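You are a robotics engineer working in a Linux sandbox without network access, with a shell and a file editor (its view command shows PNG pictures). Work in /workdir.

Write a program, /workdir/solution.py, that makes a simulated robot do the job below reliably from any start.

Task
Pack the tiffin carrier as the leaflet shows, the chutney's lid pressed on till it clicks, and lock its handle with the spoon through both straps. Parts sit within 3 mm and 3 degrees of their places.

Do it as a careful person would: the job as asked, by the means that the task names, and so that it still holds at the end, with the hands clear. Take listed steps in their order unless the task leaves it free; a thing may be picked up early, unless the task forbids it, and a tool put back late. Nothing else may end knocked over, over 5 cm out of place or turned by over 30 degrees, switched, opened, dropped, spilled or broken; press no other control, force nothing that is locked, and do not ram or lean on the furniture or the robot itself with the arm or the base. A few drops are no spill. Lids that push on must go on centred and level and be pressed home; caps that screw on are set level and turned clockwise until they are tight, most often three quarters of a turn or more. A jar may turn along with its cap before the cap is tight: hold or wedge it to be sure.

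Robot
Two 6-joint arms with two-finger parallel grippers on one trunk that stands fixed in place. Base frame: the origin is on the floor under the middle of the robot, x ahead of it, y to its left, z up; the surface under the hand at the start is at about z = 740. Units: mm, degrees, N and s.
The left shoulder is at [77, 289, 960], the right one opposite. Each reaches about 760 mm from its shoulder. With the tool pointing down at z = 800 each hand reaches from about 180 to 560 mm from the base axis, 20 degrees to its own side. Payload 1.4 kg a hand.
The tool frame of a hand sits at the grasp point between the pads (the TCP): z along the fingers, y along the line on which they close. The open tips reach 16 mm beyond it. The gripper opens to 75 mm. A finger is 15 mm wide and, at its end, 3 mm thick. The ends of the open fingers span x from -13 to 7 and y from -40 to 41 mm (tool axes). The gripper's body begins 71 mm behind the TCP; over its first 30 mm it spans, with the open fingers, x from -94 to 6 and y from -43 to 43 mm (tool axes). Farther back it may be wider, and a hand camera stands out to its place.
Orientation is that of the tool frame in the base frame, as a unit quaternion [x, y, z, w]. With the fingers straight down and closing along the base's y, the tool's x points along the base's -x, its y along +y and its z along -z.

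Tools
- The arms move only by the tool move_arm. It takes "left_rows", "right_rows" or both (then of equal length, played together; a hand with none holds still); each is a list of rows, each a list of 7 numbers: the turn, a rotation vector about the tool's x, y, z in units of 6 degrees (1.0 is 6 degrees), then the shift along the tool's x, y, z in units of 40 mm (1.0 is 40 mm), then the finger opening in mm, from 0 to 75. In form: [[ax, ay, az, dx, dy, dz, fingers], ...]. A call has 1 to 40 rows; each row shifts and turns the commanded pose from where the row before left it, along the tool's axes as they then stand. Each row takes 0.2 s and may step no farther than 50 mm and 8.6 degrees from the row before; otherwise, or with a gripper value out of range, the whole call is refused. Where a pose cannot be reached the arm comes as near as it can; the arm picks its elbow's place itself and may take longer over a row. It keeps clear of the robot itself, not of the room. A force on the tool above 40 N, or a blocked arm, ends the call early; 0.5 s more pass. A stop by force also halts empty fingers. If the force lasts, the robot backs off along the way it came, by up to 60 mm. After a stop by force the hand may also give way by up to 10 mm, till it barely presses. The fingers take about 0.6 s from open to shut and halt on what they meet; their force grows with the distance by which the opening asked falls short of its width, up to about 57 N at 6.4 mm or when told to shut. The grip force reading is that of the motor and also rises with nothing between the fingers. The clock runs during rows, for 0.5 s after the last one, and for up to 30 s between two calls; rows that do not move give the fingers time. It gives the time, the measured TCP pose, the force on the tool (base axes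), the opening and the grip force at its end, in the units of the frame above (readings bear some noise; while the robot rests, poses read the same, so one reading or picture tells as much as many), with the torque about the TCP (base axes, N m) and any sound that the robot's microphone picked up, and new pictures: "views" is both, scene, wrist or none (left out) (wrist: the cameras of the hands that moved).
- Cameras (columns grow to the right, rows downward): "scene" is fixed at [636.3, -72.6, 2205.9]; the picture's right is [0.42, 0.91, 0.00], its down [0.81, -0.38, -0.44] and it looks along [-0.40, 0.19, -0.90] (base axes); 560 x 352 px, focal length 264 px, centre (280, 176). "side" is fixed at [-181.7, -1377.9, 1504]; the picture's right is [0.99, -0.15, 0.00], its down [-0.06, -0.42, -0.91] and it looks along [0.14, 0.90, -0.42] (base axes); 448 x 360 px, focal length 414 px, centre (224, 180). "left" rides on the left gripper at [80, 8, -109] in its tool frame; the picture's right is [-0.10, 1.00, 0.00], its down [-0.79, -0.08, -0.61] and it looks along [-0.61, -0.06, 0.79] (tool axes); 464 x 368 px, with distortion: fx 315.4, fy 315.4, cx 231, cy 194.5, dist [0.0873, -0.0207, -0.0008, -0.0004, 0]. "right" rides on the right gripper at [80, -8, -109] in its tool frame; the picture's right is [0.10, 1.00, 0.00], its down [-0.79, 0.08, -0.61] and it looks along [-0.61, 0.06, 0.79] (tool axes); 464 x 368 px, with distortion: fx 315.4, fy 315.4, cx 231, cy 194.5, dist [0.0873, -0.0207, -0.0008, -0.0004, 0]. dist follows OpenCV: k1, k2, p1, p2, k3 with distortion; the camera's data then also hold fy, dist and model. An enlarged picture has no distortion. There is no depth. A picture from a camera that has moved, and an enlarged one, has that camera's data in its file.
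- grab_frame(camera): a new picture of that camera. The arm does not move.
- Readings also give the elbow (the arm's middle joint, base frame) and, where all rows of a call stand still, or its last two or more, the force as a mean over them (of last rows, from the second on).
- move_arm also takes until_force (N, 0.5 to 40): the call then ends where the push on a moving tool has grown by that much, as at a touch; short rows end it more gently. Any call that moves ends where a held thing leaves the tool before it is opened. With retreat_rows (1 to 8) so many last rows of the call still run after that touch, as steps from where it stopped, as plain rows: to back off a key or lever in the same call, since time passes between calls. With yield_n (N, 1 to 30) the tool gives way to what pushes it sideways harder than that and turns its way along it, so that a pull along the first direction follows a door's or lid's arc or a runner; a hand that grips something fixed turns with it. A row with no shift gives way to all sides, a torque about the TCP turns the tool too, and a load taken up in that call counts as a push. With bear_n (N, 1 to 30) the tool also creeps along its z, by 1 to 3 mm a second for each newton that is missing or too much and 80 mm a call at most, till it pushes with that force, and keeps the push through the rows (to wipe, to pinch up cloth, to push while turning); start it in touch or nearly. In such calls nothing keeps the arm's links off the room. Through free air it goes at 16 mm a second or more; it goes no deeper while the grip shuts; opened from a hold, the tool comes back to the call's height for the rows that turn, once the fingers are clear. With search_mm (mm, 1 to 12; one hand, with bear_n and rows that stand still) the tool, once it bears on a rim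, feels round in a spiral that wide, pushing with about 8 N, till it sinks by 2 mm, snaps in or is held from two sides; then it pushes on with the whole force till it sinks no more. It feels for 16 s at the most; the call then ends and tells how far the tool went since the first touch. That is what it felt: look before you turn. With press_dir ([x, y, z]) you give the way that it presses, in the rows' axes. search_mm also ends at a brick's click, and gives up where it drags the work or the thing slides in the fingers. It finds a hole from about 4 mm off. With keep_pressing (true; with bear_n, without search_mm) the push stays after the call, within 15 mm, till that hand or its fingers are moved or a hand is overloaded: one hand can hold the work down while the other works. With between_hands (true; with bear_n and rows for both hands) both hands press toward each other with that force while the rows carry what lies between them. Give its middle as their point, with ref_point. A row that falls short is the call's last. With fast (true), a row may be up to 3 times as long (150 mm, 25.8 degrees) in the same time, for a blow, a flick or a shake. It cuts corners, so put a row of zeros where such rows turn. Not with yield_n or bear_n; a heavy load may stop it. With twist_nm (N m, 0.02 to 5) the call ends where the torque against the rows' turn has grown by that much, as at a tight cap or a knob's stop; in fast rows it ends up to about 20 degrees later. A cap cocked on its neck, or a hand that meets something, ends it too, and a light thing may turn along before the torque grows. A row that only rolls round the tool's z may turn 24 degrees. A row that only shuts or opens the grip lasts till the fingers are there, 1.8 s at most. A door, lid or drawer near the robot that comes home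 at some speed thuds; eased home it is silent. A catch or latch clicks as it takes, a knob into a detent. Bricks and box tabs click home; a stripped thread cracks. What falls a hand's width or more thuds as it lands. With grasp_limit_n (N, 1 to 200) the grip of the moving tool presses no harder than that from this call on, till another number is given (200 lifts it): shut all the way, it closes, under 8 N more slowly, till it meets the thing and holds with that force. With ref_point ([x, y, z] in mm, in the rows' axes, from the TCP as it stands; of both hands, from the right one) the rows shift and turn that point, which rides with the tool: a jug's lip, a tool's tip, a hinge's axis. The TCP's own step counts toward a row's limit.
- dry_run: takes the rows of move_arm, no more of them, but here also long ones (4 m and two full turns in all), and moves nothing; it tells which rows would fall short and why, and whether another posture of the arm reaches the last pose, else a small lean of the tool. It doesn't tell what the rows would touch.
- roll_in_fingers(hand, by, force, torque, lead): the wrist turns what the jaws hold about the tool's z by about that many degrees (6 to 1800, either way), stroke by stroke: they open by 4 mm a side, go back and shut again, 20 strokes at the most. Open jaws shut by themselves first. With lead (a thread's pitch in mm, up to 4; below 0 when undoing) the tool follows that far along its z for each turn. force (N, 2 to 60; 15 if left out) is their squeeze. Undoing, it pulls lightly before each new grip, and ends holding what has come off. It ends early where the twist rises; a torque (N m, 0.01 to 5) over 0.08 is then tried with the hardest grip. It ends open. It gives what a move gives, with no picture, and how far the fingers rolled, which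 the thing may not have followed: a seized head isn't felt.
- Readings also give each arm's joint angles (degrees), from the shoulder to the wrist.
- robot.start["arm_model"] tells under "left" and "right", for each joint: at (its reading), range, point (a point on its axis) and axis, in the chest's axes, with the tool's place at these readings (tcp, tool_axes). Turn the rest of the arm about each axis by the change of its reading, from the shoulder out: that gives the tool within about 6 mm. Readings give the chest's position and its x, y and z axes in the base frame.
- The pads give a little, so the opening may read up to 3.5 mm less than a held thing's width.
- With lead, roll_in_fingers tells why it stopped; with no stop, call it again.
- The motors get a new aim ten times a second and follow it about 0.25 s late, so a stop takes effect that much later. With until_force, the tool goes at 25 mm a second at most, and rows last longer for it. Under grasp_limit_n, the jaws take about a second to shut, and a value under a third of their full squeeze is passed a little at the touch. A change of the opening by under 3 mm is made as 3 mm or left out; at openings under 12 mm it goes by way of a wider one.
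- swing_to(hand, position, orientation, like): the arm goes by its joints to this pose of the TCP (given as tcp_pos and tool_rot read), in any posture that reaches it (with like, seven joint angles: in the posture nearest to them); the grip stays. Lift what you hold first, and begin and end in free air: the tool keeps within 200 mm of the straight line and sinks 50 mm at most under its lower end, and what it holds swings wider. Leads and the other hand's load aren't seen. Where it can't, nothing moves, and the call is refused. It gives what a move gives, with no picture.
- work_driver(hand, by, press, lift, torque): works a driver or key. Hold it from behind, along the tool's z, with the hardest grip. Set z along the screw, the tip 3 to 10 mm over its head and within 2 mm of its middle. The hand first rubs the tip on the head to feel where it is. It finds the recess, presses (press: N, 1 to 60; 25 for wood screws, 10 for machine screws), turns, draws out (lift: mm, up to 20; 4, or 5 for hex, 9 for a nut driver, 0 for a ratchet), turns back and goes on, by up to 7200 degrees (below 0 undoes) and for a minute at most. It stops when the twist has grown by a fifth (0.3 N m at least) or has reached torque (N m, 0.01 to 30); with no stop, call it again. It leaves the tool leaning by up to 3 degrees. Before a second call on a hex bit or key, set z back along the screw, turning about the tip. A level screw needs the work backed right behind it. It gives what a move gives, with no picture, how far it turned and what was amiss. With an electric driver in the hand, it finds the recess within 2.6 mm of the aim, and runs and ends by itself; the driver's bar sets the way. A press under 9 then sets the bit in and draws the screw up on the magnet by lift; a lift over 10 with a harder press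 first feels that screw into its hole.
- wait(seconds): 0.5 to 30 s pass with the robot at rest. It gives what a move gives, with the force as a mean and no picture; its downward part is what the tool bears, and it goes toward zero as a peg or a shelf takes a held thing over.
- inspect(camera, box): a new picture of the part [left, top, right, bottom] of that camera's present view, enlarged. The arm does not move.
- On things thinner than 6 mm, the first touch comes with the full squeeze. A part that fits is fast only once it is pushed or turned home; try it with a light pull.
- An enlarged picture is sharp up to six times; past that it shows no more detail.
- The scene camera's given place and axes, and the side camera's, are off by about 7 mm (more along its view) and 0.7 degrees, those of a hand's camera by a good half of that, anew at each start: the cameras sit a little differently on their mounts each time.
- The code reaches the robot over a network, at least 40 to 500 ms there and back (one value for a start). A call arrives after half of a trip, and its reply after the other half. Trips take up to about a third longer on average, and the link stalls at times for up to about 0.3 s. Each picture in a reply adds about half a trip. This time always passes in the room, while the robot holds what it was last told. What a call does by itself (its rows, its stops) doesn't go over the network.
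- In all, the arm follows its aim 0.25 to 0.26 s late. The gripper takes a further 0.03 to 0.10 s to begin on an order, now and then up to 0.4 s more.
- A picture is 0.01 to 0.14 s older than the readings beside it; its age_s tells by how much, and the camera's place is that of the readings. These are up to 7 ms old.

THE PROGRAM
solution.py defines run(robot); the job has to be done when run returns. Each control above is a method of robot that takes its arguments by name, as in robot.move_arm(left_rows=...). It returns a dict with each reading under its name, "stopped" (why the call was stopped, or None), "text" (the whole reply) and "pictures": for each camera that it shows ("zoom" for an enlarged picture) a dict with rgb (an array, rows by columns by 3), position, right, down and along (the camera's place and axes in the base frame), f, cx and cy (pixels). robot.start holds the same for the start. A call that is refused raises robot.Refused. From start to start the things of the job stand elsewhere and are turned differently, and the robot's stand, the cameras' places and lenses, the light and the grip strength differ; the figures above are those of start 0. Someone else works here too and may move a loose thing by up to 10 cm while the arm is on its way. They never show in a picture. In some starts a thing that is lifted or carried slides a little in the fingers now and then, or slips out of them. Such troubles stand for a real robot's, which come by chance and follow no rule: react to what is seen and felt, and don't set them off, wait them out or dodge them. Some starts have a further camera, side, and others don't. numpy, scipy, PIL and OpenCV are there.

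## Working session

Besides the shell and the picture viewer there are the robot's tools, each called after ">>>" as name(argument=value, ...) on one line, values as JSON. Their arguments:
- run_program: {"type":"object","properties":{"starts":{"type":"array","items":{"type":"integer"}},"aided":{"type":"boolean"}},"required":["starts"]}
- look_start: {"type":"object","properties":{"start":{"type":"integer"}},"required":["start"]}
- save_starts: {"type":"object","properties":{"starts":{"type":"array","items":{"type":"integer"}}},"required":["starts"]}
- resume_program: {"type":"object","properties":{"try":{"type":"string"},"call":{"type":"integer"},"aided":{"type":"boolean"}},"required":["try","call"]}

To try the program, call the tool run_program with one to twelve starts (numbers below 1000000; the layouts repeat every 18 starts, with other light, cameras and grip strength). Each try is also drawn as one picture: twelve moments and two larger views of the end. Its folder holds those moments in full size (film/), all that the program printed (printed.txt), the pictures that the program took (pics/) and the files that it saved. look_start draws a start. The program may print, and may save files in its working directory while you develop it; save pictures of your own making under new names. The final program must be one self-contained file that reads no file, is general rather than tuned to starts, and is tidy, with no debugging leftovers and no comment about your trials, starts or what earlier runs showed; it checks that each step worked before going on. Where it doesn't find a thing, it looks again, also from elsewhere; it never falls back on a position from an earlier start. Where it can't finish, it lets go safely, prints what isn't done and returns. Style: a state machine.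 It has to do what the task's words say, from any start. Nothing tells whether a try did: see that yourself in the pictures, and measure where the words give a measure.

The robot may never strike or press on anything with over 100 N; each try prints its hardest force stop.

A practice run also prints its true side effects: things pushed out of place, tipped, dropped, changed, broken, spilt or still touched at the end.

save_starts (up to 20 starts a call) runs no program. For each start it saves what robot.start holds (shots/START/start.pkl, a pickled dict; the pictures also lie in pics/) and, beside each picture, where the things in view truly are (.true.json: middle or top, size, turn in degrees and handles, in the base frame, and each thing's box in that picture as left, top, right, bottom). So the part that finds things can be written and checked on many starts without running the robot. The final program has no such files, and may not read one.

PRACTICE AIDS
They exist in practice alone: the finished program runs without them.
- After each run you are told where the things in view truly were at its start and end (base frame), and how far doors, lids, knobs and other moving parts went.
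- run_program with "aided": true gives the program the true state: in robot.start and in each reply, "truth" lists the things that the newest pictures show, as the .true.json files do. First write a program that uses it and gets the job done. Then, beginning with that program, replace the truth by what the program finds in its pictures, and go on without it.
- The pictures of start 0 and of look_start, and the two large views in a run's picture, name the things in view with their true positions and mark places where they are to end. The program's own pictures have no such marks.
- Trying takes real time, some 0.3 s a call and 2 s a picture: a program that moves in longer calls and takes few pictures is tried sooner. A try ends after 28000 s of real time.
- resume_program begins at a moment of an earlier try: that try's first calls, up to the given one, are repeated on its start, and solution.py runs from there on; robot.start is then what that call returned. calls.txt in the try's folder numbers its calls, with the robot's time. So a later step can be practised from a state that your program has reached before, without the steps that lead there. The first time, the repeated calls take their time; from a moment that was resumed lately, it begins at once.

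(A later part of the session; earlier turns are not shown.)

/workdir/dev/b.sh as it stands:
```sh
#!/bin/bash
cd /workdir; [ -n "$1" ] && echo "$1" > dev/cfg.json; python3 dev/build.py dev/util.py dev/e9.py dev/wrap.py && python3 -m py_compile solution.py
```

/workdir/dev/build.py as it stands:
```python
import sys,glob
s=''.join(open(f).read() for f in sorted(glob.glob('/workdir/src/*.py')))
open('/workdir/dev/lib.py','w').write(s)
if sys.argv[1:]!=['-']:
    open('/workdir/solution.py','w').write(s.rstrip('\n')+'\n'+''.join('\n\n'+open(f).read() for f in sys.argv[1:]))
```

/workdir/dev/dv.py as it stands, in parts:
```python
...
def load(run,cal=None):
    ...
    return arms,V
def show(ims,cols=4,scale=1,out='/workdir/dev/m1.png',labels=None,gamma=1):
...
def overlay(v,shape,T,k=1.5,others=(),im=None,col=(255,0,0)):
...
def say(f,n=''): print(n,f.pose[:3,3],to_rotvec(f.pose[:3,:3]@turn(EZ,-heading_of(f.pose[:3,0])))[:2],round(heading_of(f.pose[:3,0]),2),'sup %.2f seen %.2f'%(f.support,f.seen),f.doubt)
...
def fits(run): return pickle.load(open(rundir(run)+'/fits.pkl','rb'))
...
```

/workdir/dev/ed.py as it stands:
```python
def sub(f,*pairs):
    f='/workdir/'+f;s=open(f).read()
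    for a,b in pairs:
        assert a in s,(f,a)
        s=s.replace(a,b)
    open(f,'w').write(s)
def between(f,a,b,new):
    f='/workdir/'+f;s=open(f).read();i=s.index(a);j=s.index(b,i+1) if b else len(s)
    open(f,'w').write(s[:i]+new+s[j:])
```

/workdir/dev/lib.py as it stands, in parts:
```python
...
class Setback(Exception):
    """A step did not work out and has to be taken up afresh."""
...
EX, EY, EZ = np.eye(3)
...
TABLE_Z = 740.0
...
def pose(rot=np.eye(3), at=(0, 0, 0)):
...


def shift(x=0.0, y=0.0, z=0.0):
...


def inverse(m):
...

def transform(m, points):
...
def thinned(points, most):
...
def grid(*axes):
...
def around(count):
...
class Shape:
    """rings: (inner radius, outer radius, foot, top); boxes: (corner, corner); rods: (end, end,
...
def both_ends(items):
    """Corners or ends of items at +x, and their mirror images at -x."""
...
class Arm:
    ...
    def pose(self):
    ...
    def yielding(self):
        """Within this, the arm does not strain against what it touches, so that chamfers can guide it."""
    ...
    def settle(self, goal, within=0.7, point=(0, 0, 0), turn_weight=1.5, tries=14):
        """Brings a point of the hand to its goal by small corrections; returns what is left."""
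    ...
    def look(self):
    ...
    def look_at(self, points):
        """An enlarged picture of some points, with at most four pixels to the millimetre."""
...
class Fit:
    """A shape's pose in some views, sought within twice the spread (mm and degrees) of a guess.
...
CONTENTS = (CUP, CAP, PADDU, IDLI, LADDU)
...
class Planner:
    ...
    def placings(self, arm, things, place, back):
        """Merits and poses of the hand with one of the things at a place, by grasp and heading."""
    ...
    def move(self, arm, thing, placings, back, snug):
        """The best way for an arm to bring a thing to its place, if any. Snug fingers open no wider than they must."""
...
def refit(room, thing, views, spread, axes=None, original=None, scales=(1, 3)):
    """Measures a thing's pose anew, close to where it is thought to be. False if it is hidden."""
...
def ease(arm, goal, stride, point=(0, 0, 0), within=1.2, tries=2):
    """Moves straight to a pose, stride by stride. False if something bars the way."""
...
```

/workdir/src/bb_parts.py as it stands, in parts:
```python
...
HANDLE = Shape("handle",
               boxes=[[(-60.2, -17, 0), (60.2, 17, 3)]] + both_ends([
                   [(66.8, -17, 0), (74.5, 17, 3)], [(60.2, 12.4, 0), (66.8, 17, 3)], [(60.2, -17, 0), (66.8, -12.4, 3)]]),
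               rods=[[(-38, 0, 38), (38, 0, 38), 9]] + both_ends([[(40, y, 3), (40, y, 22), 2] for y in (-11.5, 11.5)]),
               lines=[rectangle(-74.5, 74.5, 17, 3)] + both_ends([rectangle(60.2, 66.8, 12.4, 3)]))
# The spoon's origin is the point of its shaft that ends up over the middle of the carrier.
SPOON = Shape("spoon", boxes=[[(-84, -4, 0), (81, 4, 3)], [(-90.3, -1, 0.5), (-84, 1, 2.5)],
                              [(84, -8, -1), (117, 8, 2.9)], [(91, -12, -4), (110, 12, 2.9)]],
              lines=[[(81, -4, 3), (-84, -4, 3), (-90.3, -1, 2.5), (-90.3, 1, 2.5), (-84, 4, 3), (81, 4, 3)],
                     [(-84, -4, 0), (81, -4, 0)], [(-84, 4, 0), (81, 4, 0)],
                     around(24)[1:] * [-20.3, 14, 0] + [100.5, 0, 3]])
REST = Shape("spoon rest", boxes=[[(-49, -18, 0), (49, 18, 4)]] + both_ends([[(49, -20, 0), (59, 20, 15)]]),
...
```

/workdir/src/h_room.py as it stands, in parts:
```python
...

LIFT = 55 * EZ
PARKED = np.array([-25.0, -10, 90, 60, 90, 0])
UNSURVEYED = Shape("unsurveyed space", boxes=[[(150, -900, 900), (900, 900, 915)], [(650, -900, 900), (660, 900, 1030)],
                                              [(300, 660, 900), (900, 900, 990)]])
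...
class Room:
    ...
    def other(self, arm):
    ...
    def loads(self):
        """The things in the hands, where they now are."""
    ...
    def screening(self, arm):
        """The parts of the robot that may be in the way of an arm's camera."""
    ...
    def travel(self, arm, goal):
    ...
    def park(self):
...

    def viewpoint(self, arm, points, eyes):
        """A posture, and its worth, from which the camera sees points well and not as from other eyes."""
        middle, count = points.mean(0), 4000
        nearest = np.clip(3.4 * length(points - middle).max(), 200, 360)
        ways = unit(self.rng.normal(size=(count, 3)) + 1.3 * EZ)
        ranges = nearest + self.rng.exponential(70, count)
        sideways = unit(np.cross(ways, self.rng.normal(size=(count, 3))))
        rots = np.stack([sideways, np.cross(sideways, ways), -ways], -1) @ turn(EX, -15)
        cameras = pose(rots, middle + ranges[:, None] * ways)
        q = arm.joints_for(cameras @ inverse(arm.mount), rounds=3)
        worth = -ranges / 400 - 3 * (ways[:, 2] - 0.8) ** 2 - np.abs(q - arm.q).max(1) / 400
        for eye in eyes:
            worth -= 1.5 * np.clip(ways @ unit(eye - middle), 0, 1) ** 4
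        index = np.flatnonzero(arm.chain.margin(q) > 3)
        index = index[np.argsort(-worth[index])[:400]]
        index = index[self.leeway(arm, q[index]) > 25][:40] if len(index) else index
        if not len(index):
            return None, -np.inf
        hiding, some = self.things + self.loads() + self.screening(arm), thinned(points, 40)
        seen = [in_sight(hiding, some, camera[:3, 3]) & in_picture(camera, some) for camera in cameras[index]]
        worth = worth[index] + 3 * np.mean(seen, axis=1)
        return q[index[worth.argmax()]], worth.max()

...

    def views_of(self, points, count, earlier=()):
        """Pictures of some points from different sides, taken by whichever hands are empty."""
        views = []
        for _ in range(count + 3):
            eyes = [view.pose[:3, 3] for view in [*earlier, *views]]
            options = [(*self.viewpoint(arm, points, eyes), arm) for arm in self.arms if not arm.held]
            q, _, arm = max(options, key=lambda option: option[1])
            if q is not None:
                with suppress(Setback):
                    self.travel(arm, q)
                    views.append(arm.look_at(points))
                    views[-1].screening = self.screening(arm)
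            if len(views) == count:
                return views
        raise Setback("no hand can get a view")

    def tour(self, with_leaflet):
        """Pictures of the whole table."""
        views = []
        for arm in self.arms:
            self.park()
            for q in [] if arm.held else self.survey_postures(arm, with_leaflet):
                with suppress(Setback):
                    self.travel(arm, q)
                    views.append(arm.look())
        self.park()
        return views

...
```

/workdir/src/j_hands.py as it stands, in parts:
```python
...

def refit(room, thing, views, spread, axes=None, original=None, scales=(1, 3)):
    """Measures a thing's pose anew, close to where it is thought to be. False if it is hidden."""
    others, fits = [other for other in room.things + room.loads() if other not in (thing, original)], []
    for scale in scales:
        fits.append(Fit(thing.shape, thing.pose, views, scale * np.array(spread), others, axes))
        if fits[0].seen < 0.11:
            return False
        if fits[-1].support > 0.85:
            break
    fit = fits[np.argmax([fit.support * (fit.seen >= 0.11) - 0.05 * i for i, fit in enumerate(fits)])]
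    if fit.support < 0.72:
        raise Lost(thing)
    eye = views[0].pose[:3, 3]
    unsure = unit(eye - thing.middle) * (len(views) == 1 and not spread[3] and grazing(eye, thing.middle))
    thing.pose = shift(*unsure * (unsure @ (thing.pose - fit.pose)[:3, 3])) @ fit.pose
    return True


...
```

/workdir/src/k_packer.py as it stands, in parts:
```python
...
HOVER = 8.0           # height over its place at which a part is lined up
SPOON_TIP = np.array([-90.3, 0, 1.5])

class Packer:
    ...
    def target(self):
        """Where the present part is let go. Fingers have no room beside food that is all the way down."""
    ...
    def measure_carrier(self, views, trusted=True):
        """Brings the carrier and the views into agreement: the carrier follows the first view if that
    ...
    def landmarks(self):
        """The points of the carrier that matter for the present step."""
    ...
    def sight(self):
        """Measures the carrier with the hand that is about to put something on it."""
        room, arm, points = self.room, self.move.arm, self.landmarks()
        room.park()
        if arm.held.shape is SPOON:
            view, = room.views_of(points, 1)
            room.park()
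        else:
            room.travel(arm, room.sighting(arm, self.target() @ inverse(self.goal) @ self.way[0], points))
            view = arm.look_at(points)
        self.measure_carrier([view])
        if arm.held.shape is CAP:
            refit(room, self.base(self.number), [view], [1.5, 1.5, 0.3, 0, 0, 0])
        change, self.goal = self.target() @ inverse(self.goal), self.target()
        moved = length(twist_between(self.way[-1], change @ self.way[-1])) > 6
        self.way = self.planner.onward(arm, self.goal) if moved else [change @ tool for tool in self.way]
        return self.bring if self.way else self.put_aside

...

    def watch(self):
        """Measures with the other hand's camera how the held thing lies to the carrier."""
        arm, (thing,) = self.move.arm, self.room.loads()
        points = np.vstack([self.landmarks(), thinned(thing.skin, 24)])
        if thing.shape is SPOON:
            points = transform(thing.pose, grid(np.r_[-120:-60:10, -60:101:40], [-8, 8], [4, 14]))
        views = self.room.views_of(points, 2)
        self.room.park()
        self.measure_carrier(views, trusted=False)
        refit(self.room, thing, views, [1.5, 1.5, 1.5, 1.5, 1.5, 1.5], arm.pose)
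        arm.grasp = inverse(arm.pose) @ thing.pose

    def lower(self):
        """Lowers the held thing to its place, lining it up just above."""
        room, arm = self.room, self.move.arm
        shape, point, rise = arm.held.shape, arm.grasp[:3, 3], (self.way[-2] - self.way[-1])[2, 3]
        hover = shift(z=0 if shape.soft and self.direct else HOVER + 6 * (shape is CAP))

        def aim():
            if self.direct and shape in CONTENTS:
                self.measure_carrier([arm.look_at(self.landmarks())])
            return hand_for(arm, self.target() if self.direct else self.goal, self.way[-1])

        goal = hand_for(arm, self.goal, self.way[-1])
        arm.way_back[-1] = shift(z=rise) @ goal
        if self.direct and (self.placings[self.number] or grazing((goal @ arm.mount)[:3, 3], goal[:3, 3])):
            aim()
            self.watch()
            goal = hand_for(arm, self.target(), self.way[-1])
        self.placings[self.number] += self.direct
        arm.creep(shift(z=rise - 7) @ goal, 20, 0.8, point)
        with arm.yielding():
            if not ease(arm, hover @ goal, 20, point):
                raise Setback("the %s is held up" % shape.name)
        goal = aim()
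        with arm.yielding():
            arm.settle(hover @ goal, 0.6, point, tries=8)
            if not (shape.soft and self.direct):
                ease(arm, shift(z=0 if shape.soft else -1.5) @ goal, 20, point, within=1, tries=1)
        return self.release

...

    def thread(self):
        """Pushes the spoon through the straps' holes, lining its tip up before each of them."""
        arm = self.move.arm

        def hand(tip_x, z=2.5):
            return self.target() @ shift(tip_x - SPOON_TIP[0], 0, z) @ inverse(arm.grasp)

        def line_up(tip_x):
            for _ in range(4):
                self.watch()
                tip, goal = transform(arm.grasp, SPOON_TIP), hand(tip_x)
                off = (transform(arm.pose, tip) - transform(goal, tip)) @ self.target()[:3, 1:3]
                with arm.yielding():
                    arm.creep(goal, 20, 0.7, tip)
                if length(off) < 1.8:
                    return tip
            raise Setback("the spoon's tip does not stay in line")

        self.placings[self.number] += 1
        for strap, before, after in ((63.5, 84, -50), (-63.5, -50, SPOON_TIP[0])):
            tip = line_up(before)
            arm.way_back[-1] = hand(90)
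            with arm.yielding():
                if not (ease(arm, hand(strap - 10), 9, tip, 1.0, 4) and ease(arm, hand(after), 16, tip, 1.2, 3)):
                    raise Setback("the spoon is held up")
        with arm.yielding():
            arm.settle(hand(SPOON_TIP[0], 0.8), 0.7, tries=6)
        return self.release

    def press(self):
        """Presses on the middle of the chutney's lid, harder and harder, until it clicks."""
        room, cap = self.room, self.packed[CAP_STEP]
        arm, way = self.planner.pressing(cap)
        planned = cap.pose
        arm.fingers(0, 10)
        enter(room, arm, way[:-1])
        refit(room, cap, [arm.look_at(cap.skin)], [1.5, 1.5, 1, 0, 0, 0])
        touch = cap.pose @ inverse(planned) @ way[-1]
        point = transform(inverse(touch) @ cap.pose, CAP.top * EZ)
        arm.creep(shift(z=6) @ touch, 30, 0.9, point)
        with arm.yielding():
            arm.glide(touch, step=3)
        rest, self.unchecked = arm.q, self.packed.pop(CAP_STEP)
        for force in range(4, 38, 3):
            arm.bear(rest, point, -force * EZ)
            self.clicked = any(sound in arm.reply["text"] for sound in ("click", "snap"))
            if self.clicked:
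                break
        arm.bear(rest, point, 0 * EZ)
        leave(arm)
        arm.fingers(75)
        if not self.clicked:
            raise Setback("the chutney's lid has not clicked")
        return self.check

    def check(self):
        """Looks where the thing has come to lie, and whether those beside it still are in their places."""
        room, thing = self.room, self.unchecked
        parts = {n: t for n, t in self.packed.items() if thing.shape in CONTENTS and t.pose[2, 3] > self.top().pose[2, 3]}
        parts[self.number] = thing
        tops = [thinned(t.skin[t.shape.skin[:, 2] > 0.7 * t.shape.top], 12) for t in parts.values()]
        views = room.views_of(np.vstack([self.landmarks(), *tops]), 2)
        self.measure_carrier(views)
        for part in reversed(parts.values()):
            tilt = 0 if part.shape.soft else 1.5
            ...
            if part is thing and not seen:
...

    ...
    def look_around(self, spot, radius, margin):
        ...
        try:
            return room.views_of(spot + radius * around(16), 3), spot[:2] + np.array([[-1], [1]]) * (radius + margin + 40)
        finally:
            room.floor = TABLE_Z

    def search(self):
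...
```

View /workdir/dev/m1.png

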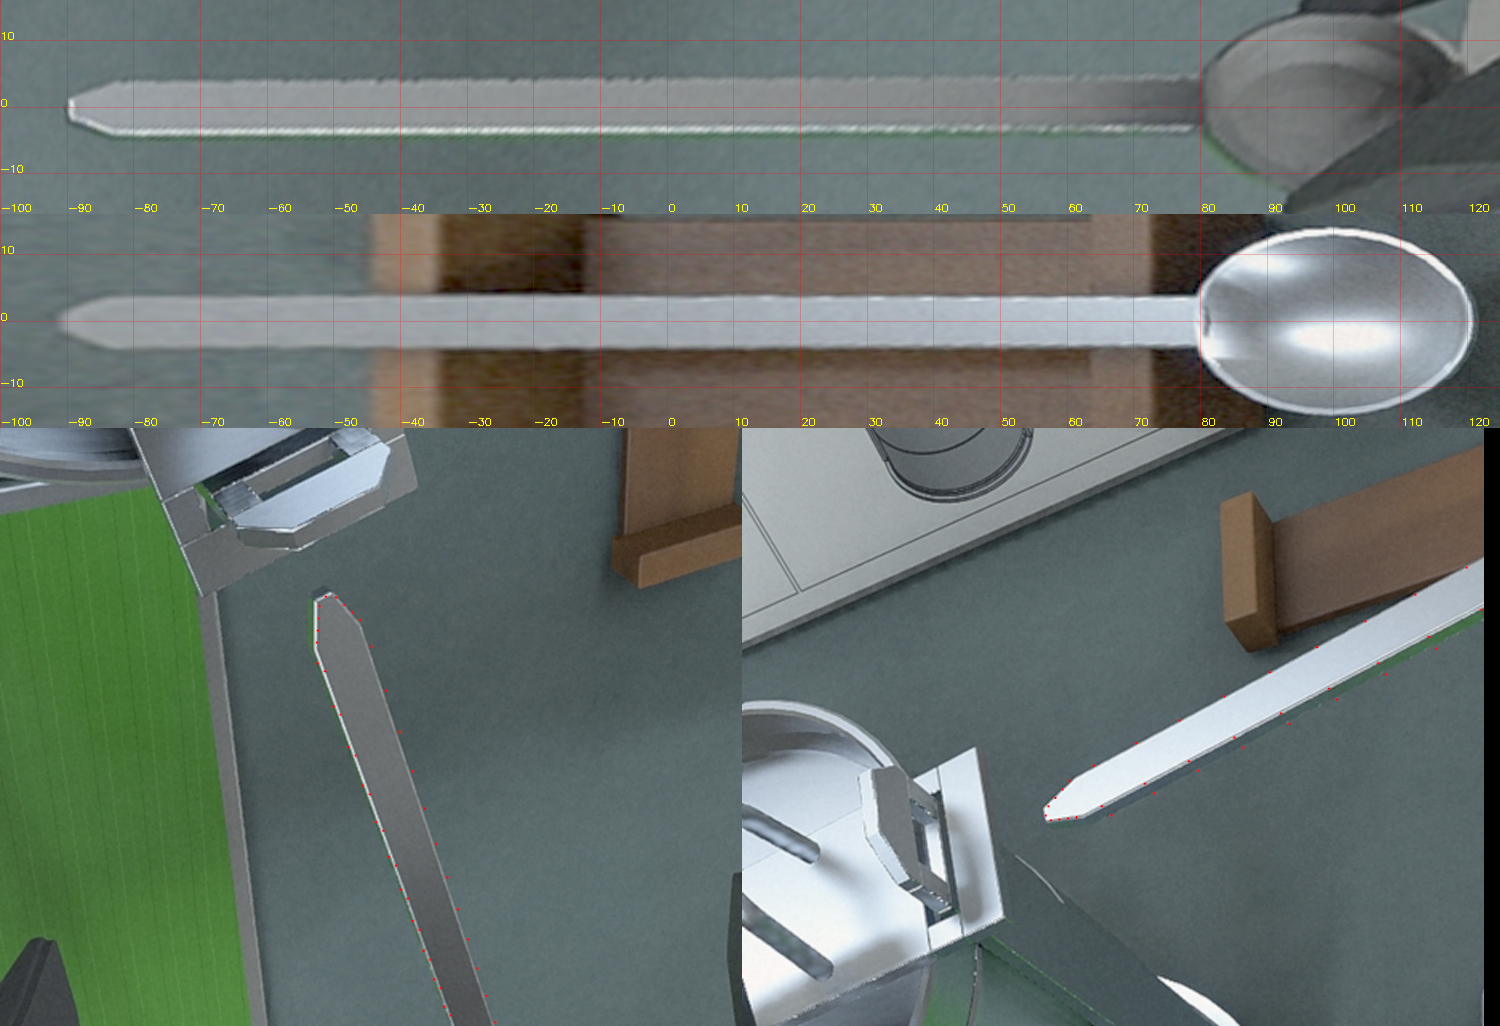

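```bash
cd /workdir/dev; grep -n "views_of" ../src/*; cat > t2.py <<'E'
from ed import *
sub('src/bb_parts.py',
('''              lines=[[(81, -4, 3), (-84, -4, 3), (-90.3, -1, 2.5), (-90.3, 1, 2.5), (-84, 4, 3), (81, 4, 3)],
                     [(-84, -4, 0), (81, -4, 0)], [(-84, 4, 0), (81, 4, 0)],
                     around(24)[1:] * [-20.3, 14, 0] + [100.5, 0, 3]])''',
'''              lines=[[(x, y, z) for x, y in SHAFT] + [(x, -y, z) for x, y in SHAFT[::-1]] for z in (0.3, 3)]
              + [around(24)[1:] * [-20.3, 14, 0] + [100.3, 0, 3]])'''),
('SPOON = Shape("spoon", boxes=[[(-84, -4, 0), (81, 4, 3)], [(-90.3, -1, 0.5), (-84, 1, 2.5)],','SHAFT = [(81, 4), (-43, 4), (-83, 4), (-90, 1.5)]\nSPOON = Shape("spoon", boxes=[[(-83, -4, 0), (81, 4, 3)], [(-90, -1.5, 0), (-83, 1.5, 3)],'))
sub('src/h_room.py',
('def viewpoint(self, arm, points, eyes):','def viewpoint(self, arm, points, eyes, steepness):'),
('(ways[:, 2] - 0.8) ** 2','(ways[:, 2] - steepness) ** 2'),
('+ 1.3 * EZ)\n        ranges','+ 1.6 * steepness * EZ)\n        ranges'))
between('src/h_room.py','    def views_of','    def tour','''    def look(self, arm, points):
        view = arm.look_at(points)
        view.screening = self.screening(arm)
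        return view

    def views_of(self, points, *steepnesses):
        """Pictures of some points from different sides, taken by whichever hands are empty."""
        views = []
        for _ in range(len(steepnesses) + 3):
            eyes, steepness = [view.pose[:3, 3] for view in views], steepnesses[len(views)]
            options = [(*self.viewpoint(arm, points, eyes, steepness), arm) for arm in self.arms if not arm.held]
            q, _, arm = max(options, key=lambda option: option[1])
            if q is not None:
                with suppress(Setback):
                    self.travel(arm, q)
                    views.append(self.look(arm, points))
            if len(views) == len(steepnesses):
                return views
        raise Setback("no hand can get a view")

''')
sub('src/h_room.py',('LIFT = 55 * EZ\n','LIFT = 55 * EZ\nFROM_ABOVE, FROM_BESIDE = 0.8, 0.4   # sines of the angles at which a camera looks down\n'))
f='src/k_packer.py'
sub(f,('room.views_of(points, 1)','room.views_of(points, FROM_ABOVE)'),
('*tops]), 2)','*tops]), FROM_ABOVE, FROM_ABOVE)'),
('return room.views_of(spot + radius * around(16), 3), spot[:2] + np.array([[-1], [1]]) * (radius + margin + 40)\n        finally:\n            room.floor = TABLE_Z\n',
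 'views = room.views_of(spot + radius * around(16), *[FROM_ABOVE] * 3)\n        finally:\n            room.floor = TABLE_Z\n        return views, spot[:2] + np.array([[-1], [1]]) * (radius + margin + 40)\n'),
('np.array([-90.3, 0, 1.5])','np.array([-90, 0, 1.5])'))
between(f,'    def watch(self)','    def lower','''    def watch(self):
        """Measures with the other hand's camera how the held thing lies to the carrier."""
        thing, = self.room.loads()
        points = np.vstack([self.landmarks(), thinned(thing.skin, 24)])
        if thing.shape is SPOON:
            points = transform(thing.pose, grid(np.r_[-120:-60:10, -60:101:40], [-8, 8], [4, 14]))
        views = self.room.views_of(points, FROM_ABOVE, FROM_ABOVE if thing.shape in CONTENTS else FROM_BESIDE)
        self.room.park()
        self.measure_load(views, [1.5] * 6)

    def measure_load(self, views, spread):
        arm, (thing,) = self.move.arm, self.room.loads()
        self.measure_carrier(views, trusted=False)
        refit(self.room, thing, views, spread, arm.pose)
        arm.grasp = inverse(arm.pose) @ thing.pose

''')
between(f,'    def thread(self)','    def press','''    def thread(self):
        """Pushes the spoon through the straps' holes. It keeps sagging in the fingers, so the other
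        hand watches its tip all the way into each hole."""
        room, arm = self.room, self.move.arm

        def advance(tip_x, height=3.0):
            goal = self.target() @ shift(tip_x - SPOON_TIP[0], 0, height) @ inverse(arm.grasp)
            with arm.yielding():
                return ease(arm, goal, 20, transform(arm.grasp, SPOON_TIP), 1.0, 2)

        def line_up(tip_x, points):
            for _ in range(7):
                advance(tip_x)
                self.measure_load([room.look(room.other(arm), points)], [0.3, 0.3, 0.3, 0.1, 0.6, 0.1])
                tip = transform(inverse(self.target()) @ arm.held.pose, SPOON_TIP)
                if np.all(np.abs(tip - [tip_x, 0, SPOON_TIP[2] + 3]) < [2.5, 2, 1.2]):
                    return
            raise Setback("the spoon's tip does not stay in line")

        self.placings[self.number] += 1
        for face, stops in ((64.8, (16, 4)), (-62.2, (10, 4))):
            points = transform(self.target(), grid(face + np.arange(-10, 31, 8), [-13, 0, 13], [7]))
            advance(face + stops[0])
            self.measure_load(room.views_of(points, FROM_ABOVE, FROM_BESIDE), [1, 0.5, 0.5, 0.5, 1.2, 0.5])
            for stop in stops:
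                line_up(face + stop, points)
            for _ in range(3):
                if advance(face - 6):
                    break
                line_up(face + stops[-1], points)
            else:
                raise Setback("the spoon is held up")
            room.park()
        advance(SPOON_TIP[0], 1.5)
        with arm.yielding():
            arm.settle(shift(z=1) @ self.target() @ inverse(arm.grasp), 0.7, tries=6)
        return self.release

''')
E
python3 t2.py; cd ..; dev/b.sh '{"resume":["034",1172],"setbacks":1}'
```

```text
../src/h_room.py:182:    def views_of(self, points, count, earlier=()):
../src/k_packer.py:191:            view, = room.views_of(points, 1)
../src/k_packer.py:234:        views = self.room.views_of(points, 2)
../src/k_packer.py:345:        views = room.views_of(np.vstack([self.landmarks(), *tops]), 2)
../src/k_packer.py:391:            return room.views_of(spot + radius * around(16), 3), spot[:2] + np.array([[-1], [1]]) * (radius + margin + 40)
```

>>> resume_program(try="034_start0", call=1172)

```text
start 0: the program ran to its end; ended at 2462 s after 82 calls; force stops 0; side effects: none; picture: runs/038_start0/film.png
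truly, at the start (base frame, mm): carrier frame middle [400.0, 45.0, 824.0], turned -77.0 degrees; tiffin tin middle [242.0, 222.0, 763.0], turned 77.0 degrees; tiffin tin middle [258.0, 403.0, 763.0], turned 105.0 degrees; tiffin tin middle [424.0, 420.0, 763.0], turned 96.0 degrees; shallow tiffin lid middle [396.0, 254.0, 748.0], turned 90.0 degrees; fried paddu dumpling middle [223.0, -103.0, 757.0], turned -90.0 degrees; fried paddu dumpling middle [301.0, -208.0, 757.0], turned -8.0 degrees; fried paddu dumpling middle [393.0, -349.0, 753.0], turned -135.0 degrees; fried paddu dumpling middle [550.0, -273.0, 753.0], turned 15.0 degrees; small idli middle [297.0, -79.0, 754.0], turned 14.0 degrees; small idli middle [204.0, -273.0, 754.0], turned 3.0 degrees; small idli middle [391.0, -93.0, 754.0], turned -115.0 degrees; boondi laddu middle [376.0, -195.0, 759.0], turned 169.0 degrees; boondi laddu middle [503.0, -190.0, 755.0], turned 53.0 degrees; chutney cup middle [225.0, 79.0, 754.0], turned 62.0 degrees; carrier handle middle [558.0, 207.0, 763.0], turned 84.0 degrees
truly, at the end (base frame, mm): carrier frame middle [401.0, 43.0, 824.0], turned -79.0 degrees; tiffin tin middle [402.0, 41.0, 851.0], turned -47.0 degrees; tiffin tin middle [402.0, 42.0, 767.0], turned -85.0 degrees; tiffin tin middle [403.0, 42.0, 809.0], turned 87.0 degrees; shallow tiffin lid middle [403.0, 42.0, 878.0], turned 92.0 degrees; carrier handle middle [401.0, 43.0, 910.0], turned 101.0 degrees; long locking spoon middle [404.0, 27.0, 890.0], turned -79.0 degrees; noodle sieve middle [443.0, 615.0, 746.0], turned 90.0 degrees; teak piston middle [518.0, 615.0, 753.0], turned 90.0 degrees; barrel cap middle [588.0, 560.0, 761.0], turned 90.0 degrees
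```

```bash
cd /workdir; cat runs/038_start0/trace.txt | cut -c1-130 | tail -n +12
```

```text
1191 F2 spoon [2] [567.9 -80.2 817.1] d [-1.6 0.5 -0.3 -0.3 0.7 0.9] sup 1.00 seen 0.63 [0.4 0.1 0.6 0.6 0.1 0.3]
1191 -- sight 1
1194 F3 frame [3] [402 43.3 739.5] d [0 0.9 0.4 0 0 -0.4] sup 0.92 seen 0.37 [0.1 0.2 0.4 0 0 0.1]
1194 F4 frame [3] [401.7 43.3 739.5] d [-0.2 0 0 0 0 -0.1] sup 0.91 seen 0.37 [0.1 0.1 0 0 0 0.1]
1194 -- bring 3
1201 F5 frame [4] [402.5 43.6 739.5] d [0.7 0.4 0 0 0 0.1] sup 0.98 seen 0.20 [0.8 0.3 1 0 0 0.7]
1201 F6 frame [5] [401.8 42.4 739.4] d [0 -0.9 0 0 0 0.2] sup 0.93 seen 0.26 [2.4 0.5 1 0 0 0.6]
1201 F7 frame [4, 5] [401.7 43.2 739.5] d [0 -0.1 0 0 0 0.1] sup 0.96 seen 0.45 [0.5 0.1 0 0 0 0.5]
1201 F8 spoon [4, 5] [434.8 -135 886.2] d [0.4 -0.8 -3 -0.8 -0.5 -0.5] sup 0.97 seen 1.41 [0.4 0.3 0.3 0.9 0.1 0.4]
1201 -- thread 6
1203 settle 1.0 r [455.1 -229.1 904.8] [-0.6 0.6 -1.1 0.4 0.2 0.] F [2.3 -0.2 -0.3]
1207 F9 frame [6] [402.9 43.4 739.3] d [1.2 0.2 -0.1 0 0 -0.6] sup 0.99 seen 0.19 [0.5 0.4 0.7 0 0 0.4]
1207 F10 frame [7] [400.8 42.9 739.4] d [-1 -0.3 0 0 0 -0.3] sup 0.99 seen 0.20 [1.4 0.1 0.4 0 0 0.3]
1207 F11 frame [6, 7] [401.6 43.2 739.5] d [-0.1 0 0 0 0 -0.5] sup 0.99 seen 0.38 [0.3 0.1 0 0 0 0.3]
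1207 F12 spoon [6, 7] [432.8 -122.9 891.4] d [-1.2 0.7 -0.8 -0.6 -0.1 0.5] sup 1.00 seen 0.57 [0.3 0.4 0.4 0.4 0.1 0.2]
1208 settle 0.9 r [453.1 -230.6 904.4] [0.3 0.9 0.7 -0.1 0 0.2] F [5.2 0.6 0.3]
1209 F13 frame [8] [400.6 42.9 739.5] d [-1 -0.3 0 0 0 0.1] sup 0.98 seen 0.19 [1.3 0.1 0.4 0 0 0.3]
1209 F14 frame [8] [401.6 43.2 739.5] d [-0.1 0 0 0 0 0.1] sup 0.98 seen 0.20 [0.4 0.1 0 0 0 0.3]
1209 F15 spoon [8] [433.3 -123.6 892.8] d [0.2 0.3 0 -0.1 0 -0.1] sup 1.00 seen 0.28 [0.2 0.3 0.3 0.1 0.1 0.1]
1211 settle 0.6 r [451.3 -219 904.3] [-1 -0.4 0.4 -0.1 0 -0.1] F [0.8 0 -0.1]
1212 F16 frame [9] [400.7 42.9 739.5] d [-0.9 -0.3 0 0 0 0.] sup 0.98 seen 0.20 [1.3 0.1 0.4 0 0 0.3]
1212 F17 frame [9] [401.5 43.2 739.5] d [-0.1 0 0 0 0 0.] sup 0.98 seen 0.20 [0.4 0.1 0 0 0 0.3]
1212 F18 spoon [9] [430.6 -113.2 892.6] d [0.1 -0.1 0 -0.1 0 -0.] sup 1.00 seen 0.30 [0.2 0.3 0.2 0.1 0.1 0.1]
1214 settle 0.8 r [449.4 -209.1 904.2] [0 0.7 0.2 0.1 -0.2 -0.] F [1.8 0.2 -1.8]
1217 settle 0.7 r [445.9 -190.3 904.3] [-0.6 0.1 0.7 0 0.1 -0.1] F [-1.1 -0.1 -1.1]
1219 settle 0.6 r [442.5 -172.3 904.3] [0.5 -0.4 0.7 -0.2 -0.1 0.2] F [0.1 -0.1 -0.8]
1220 settle 0.9 r [439 -154.2 904.3] [-0.7 -0.1 0 -0.1 0.1 0.] F [4.7 0.4 0.3]
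1223 settle 1.4 r [435.5 -136.2 904.2] [0.4 0.7 -1.3 0 0.1 0.1] F [0.8 -0.4 -0.9]
1225 settle 1.0 r [432.1 -118.1 904.2] [0.6 -0.1 -1.6 0.2 0.3 0.1] F [-3.7 -1.8 -0.9]
1227 settle 0.9 r [428.6 -100 904.2] [0 -0.1 0.6 0.1 0 -0.1] F [1.3 0.7 -0.5]
1231 F19 frame [10] [402.8 43 740.] d [1.3 -0.2 0.5 0 0 0.4] sup 0.96 seen 0.24 [0.7 0.3 0.7 0 0 0.2]
1231 F20 frame [11] [402.5 42.5 739.9] d [1 -0.7 0.4 0 0 0.2] sup 0.96 seen 0.22 [0.9 0.9 0.5 0 0 0.6]
1231 F21 frame [10, 11] [401.5 43.1 739.5] d [0 0 0 0 0 0.3] sup 0.96 seen 0.46 [0.3 0.1 0 0 0 0.3]
1231 F22 spoon [10, 11] [408.9 5.8 891.4] d [0.1 -0.2 -1.8 -0.9 0 -0.1] sup 0.87 seen 0.55 [0.3 0.3 0.4 0.4 0.1 0.3]
1233 settle 0.8 r [429.4 -99.9 904.2] [-0.7 0.6 0.2 0 0.1 -0.2] F [0.8 -0.4 -0.1]
1234 F23 frame [12] [402.6 42.7 740.] d [1.1 -0.5 0.5 0 0 0.] sup 0.97 seen 0.22 [0.9 0.9 0.5 0 0 0.6]
1234 F24 frame [12] [401.4 43 739.5] d [-0.1 -0.1 0 0 0 -0.1] sup 0.97 seen 0.22 [0.4 0.2 0 0 0 0.4]
1234 F25 spoon [12] [408.3 6.7 892.3] d [-0.3 0 -0.4 -0.2 0 0.] sup 0.74 seen 0.23 [0.3 0.3 0.3 0.1 0.1 0.1]
1234 F26 spoon [12] [407.9 6.8 892.1] d [-0.6 0.1 -0.7 -0.3 -0.1 0.1] sup 0.81 seen 0.22 [0.8 0.6 0.7 0.3 0.2 0.3]
1236 settle 0.3 r [428.3 -94.4 904.4] [-0.8 0.1 0.7 -0.3 0 -0.2] F [-2.1 -0.7 -0.7]
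1237 F27 frame [13] [402.1 42 739.7] d [0.7 -1 0.2 0 0 -0.1] sup 0.96 seen 0.23 [0.9 0.9 0.5 0 0 0.6]
1237 F28 frame [13] [401.3 43 739.5] d [-0.1 0 0 0 0 -0.2] sup 0.96 seen 0.22 [0.4 0.2 0 0 0 0.4]
1237 F29 spoon [13] [407.2 11.8 892.4] d [0.2 0 -0.3 -0.1 0 -0.] sup 0.73 seen 0.22 [0.3 0.2 0.3 0.1 0.1 0.1]
1237 F30 spoon [13] [406.9 12 892.2] d [-0.1 0.1 -0.6 -0.1 -0.1 0.1] sup 0.80 seen 0.21 [0.8 0.6 0.6 0.3 0.2 0.2]
1238 settle 0.7 r [425.9 -84.8 904.7] [0 -0.6 0.4 -0.2 -0.1 -0.] F [-3.3 -2.2 -0.9]
1242 settle 0.5 r [423.9 -74.4 904.1] [1 0.6 0.4 0 -0.4 0.4] F [-1.3 -0.6 -0.5]
1243 settle 0.6 r [421.8 -63.4 903.2] [0.1 -0.1 0 -0.1 -0.2 0.1] F [-2.7 -2.5 0.2]
1243 settle 0.5 r [421.8 -63.4 902.7] [0.1 -0.1 0.5 -0.1 -0.2 0.1] F [-2.7 -2.5 0.2]
1243 -- release 13
1244 fingers r (38,) 37.8 0.0
1245 settle 2.1 r [421.8 -63.5 923.1] [0.6 0.3 2 0.1 -0.2 -0.] F [-0.6 1.1 -2.2]
1246 settle 0.9 r [421.9 -63.5 943.2] [0.8 0.4 -0.2 0.1 -0.2 -0.] F [0.4 -0.3 -2.]
1248 fingers r (75,) 74.9 0.0
1248 -- choose 13
1248 -- check 13
1252 F31 frame [14] [401.8 44.4 738.4] d [0.5 1.4 -1.1 0 0 -0.5] sup 0.93 seen 0.43 [0.1 0.3 0.6 0 0 0.1]
1252 F32 frame [15] [402 43.2 739.4] d [0.3 -1.2 1 0 0 0.3] sup 0.95 seen 0.35 [0.1 0.5 0.7 0 0 0.1]
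1252 F33 frame [14, 15] [401.8 44.4 738.4] d [0 0 0 0 0 -0.1] sup 0.96 seen 0.71 [0.1 0.1 0 0 0 0.1]
1252 F34 spoon [14, 15] [402.1 42.9 888.8] d [0.3 -1.3 0.4 0.7 0.3 -0.1] sup 0.98 seen 1.24 [0.1 0.2 0.3 0.3 1.1 0.1]
1252 == PLACED [1.5 0 0.4] t0.8 
1252 -- choose 19
1254 -- report 19
1254 !! The carrier is packed and locked.
```

```bash
cd /workdir/dev; export OMP_NUM_THREADS=1 OPENBLAS_NUM_THREADS=1; python3 sf.py 038 F18 F22 F30 F34 -k1.2 -c3; ls ../runs/038_start0 ../runs/038_start0/film | head -50
```

```text
../runs/038_start0:
calls.pkl
calls.txt
film
film.png
fits.pkl
log.pkl
pics
printed.txt
solution.py
state1172_choose.pkl
state1174_fetch.pkl
state1191_sight.pkl
state1194_bring.pkl
state1201_thread.pkl
state1243_release.pkl
state1248_check.pkl
state1248_choose.pkl
state1252_choose.pkl
state1254_report.pkl
trace.txt

../runs/038_start0/film:
00_2274s.png
01_2274s.png
02_2274s.png
03_2395s.png
04_2395s.png
05_2395s.png
06_2395s.png
07_2395s.png
08_2395s.png
09_2462s.png
10_2462s.png
11_2462s.png
```

View /workdir/dev/m1.png

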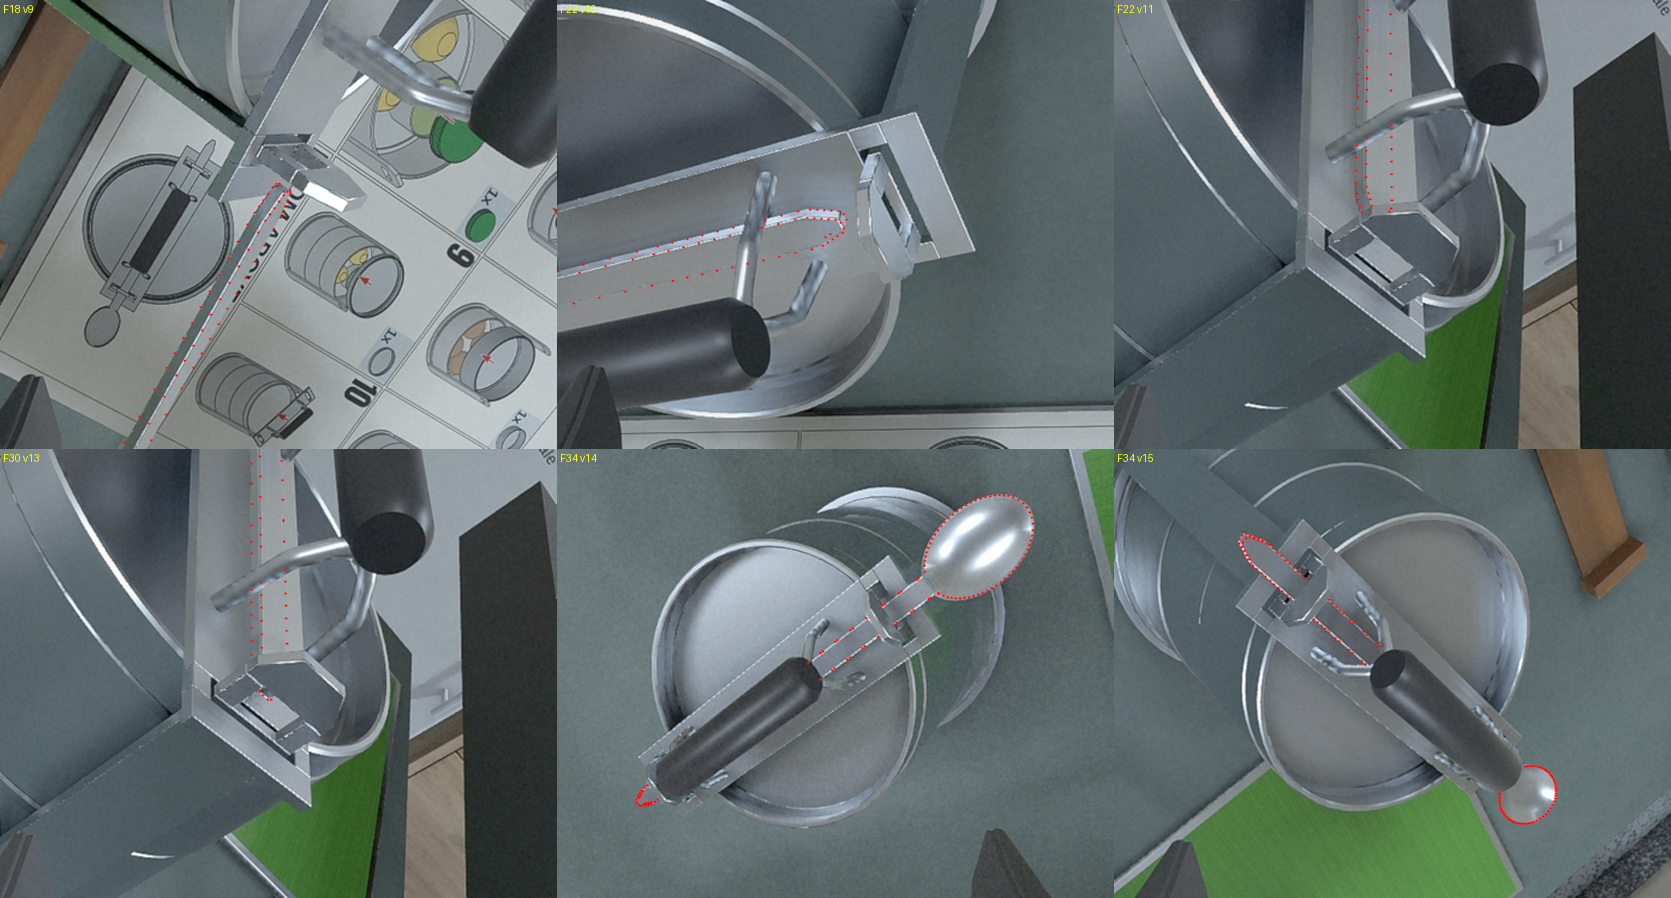

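View /workdir/runs/038_start0/film.png

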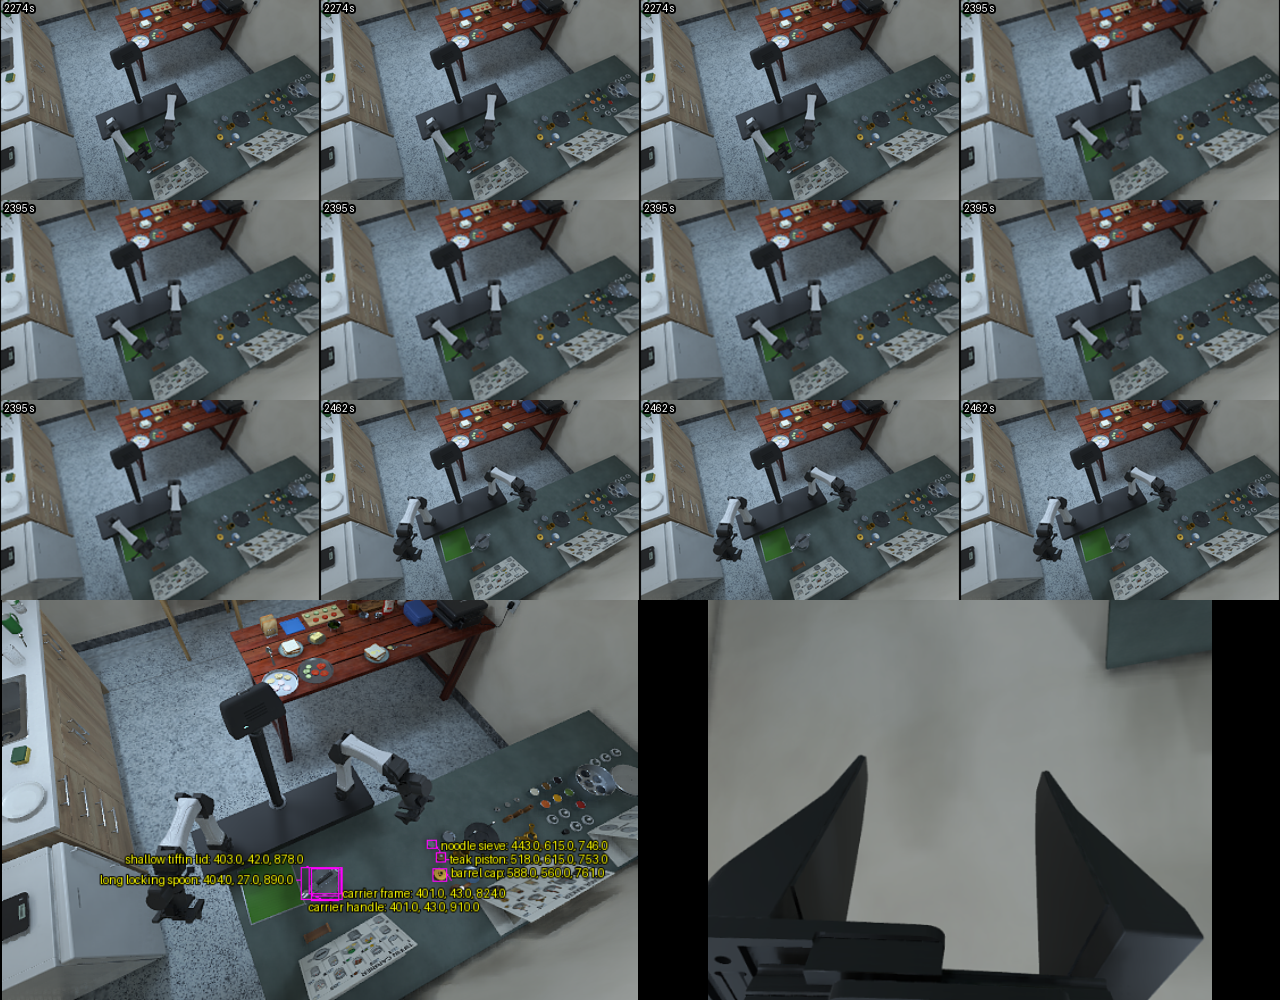

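```bash
cd /workdir/dev; cat > t2.py <<'E'
from ed import *
sub('src/bb_parts.py',
('''rods=[[(-38, 0, 38), (38, 0, 38), 9]] + both_ends([[(40, y, 3), (40, y, 22), 2] for y in (-11.5, 11.5)]),''',
'''rods=[[(-38, 0, 38), (38, 0, 38), 9]] + both_ends(
                   [[end, (40, y, 22), 2] for y in (-11.5, 11.5) for end in ((40, y, 3), (36, 0, 38))]),'''))
E
python3 t2.py; python3 build.py -; cat > t1.py <<'E'
from dv import *
arms,V=load('038');F=fits('038')
H=dict(F[22]['others'])['handle']
ims=[]
for n in(9,10,11):
    f=Fit(HANDLE,H,[V[n]],np.array([.5,.5,.5,0,0,.5])) if V[n].__dict__.setdefault('screening',[]) is not None else 0;say(f)
    ims.append(overlay(V[n],HANDLE,f.pose,1.4))
show(ims,3,gamma=.7)
E
python3 t1.py
```

```text
 [402.14  43.22 886.25] [-0.18  0.12] -79.3 sup 0.92 seen 0.33 [0.41 0.07 0.13 0.   0.   0.22]
 [401.73  43.23 885.79] [-0.18  0.12] -79.01 sup 0.92 seen 0.47 [0.24 0.14 0.27 0.   0.   0.14]
 [401.5   43.49 886.38] [-0.18  0.12] -78.67 sup 0.84 seen 0.47 [0.19 0.32 0.17 0.   0.   0.16]
```

View /workdir/dev/m1.png

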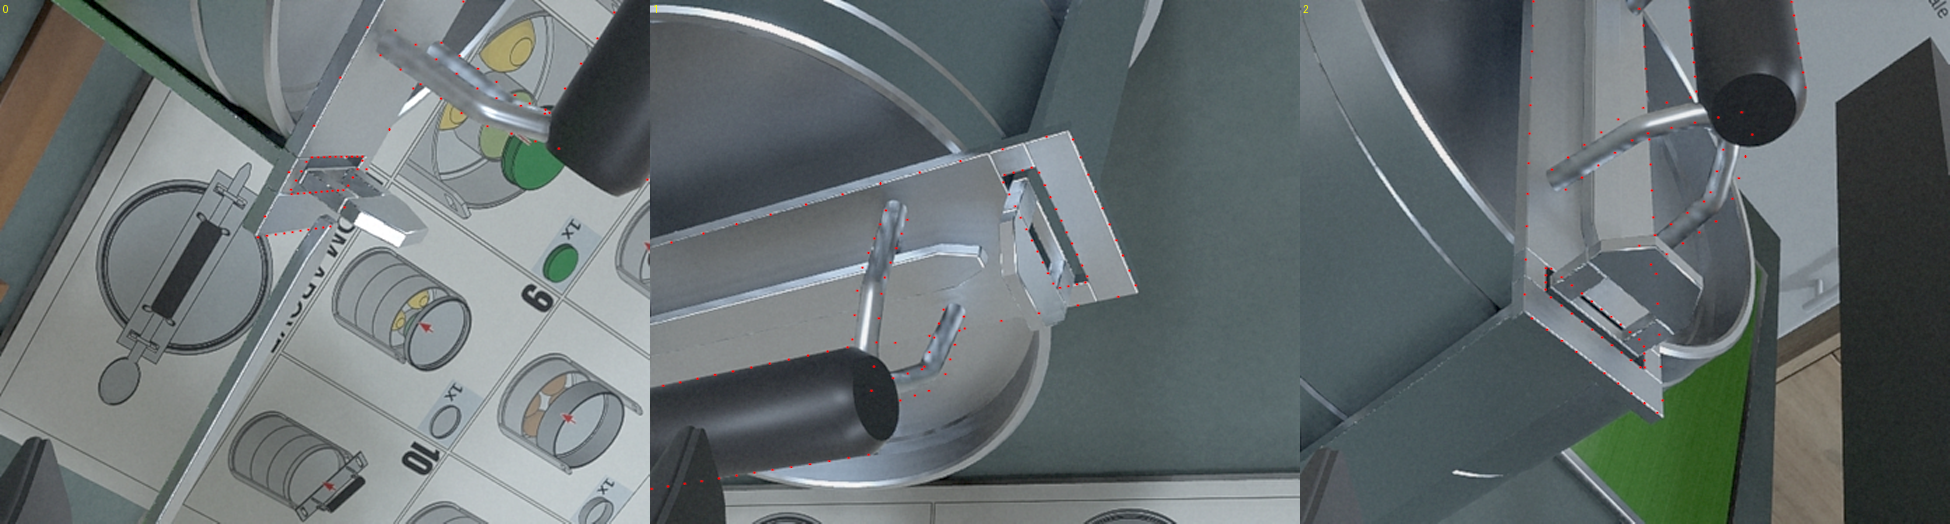

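```bash
cd /workdir/dev; cat > t2.py <<'E'
from ed import *
sub('src/bb_parts.py',('[[end, (40, y, 22), 2] for y in (-11.5, 11.5) for end in ((40, y, 3), (36, 0, 38))]','[[end, (39.7, 0.9 * y, 22), 2] for y in (-11.5, 11.5) for end in ((40, y, 3), (37, 0, 36))]'))
sub('src/j_hands.py',('original=None, scales=(1, 3)):','original=None, scales=(1, 3), least=0.72):'),('fit.support < 0.72','fit.support < least'))
sub('src/k_packer.py',('def measure_load(self, views, spread):','def measure_load(self, views, spread, **options):'),
('refit(self.room, thing, views, spread, arm.pose)','refit(self.room, thing, views, spread, arm.pose, **options)'),
('[0.3, 0.3, 0.3, 0.1, 0.6, 0.1])','[0.3, 0.3, 0.3, 0.1, 0.6, 0.1], scales=[1], least=0.5)'),
('[1, 0.5, 0.5, 0.5, 1.2, 0.5])','[1, 0.5, 0.5, 0.5, 1.2, 0.5], least=0.6)'))
E
python3 t2.py; cd ..; dev/b.sh '{"setbacks":6}'
```

```text
(no output)
```

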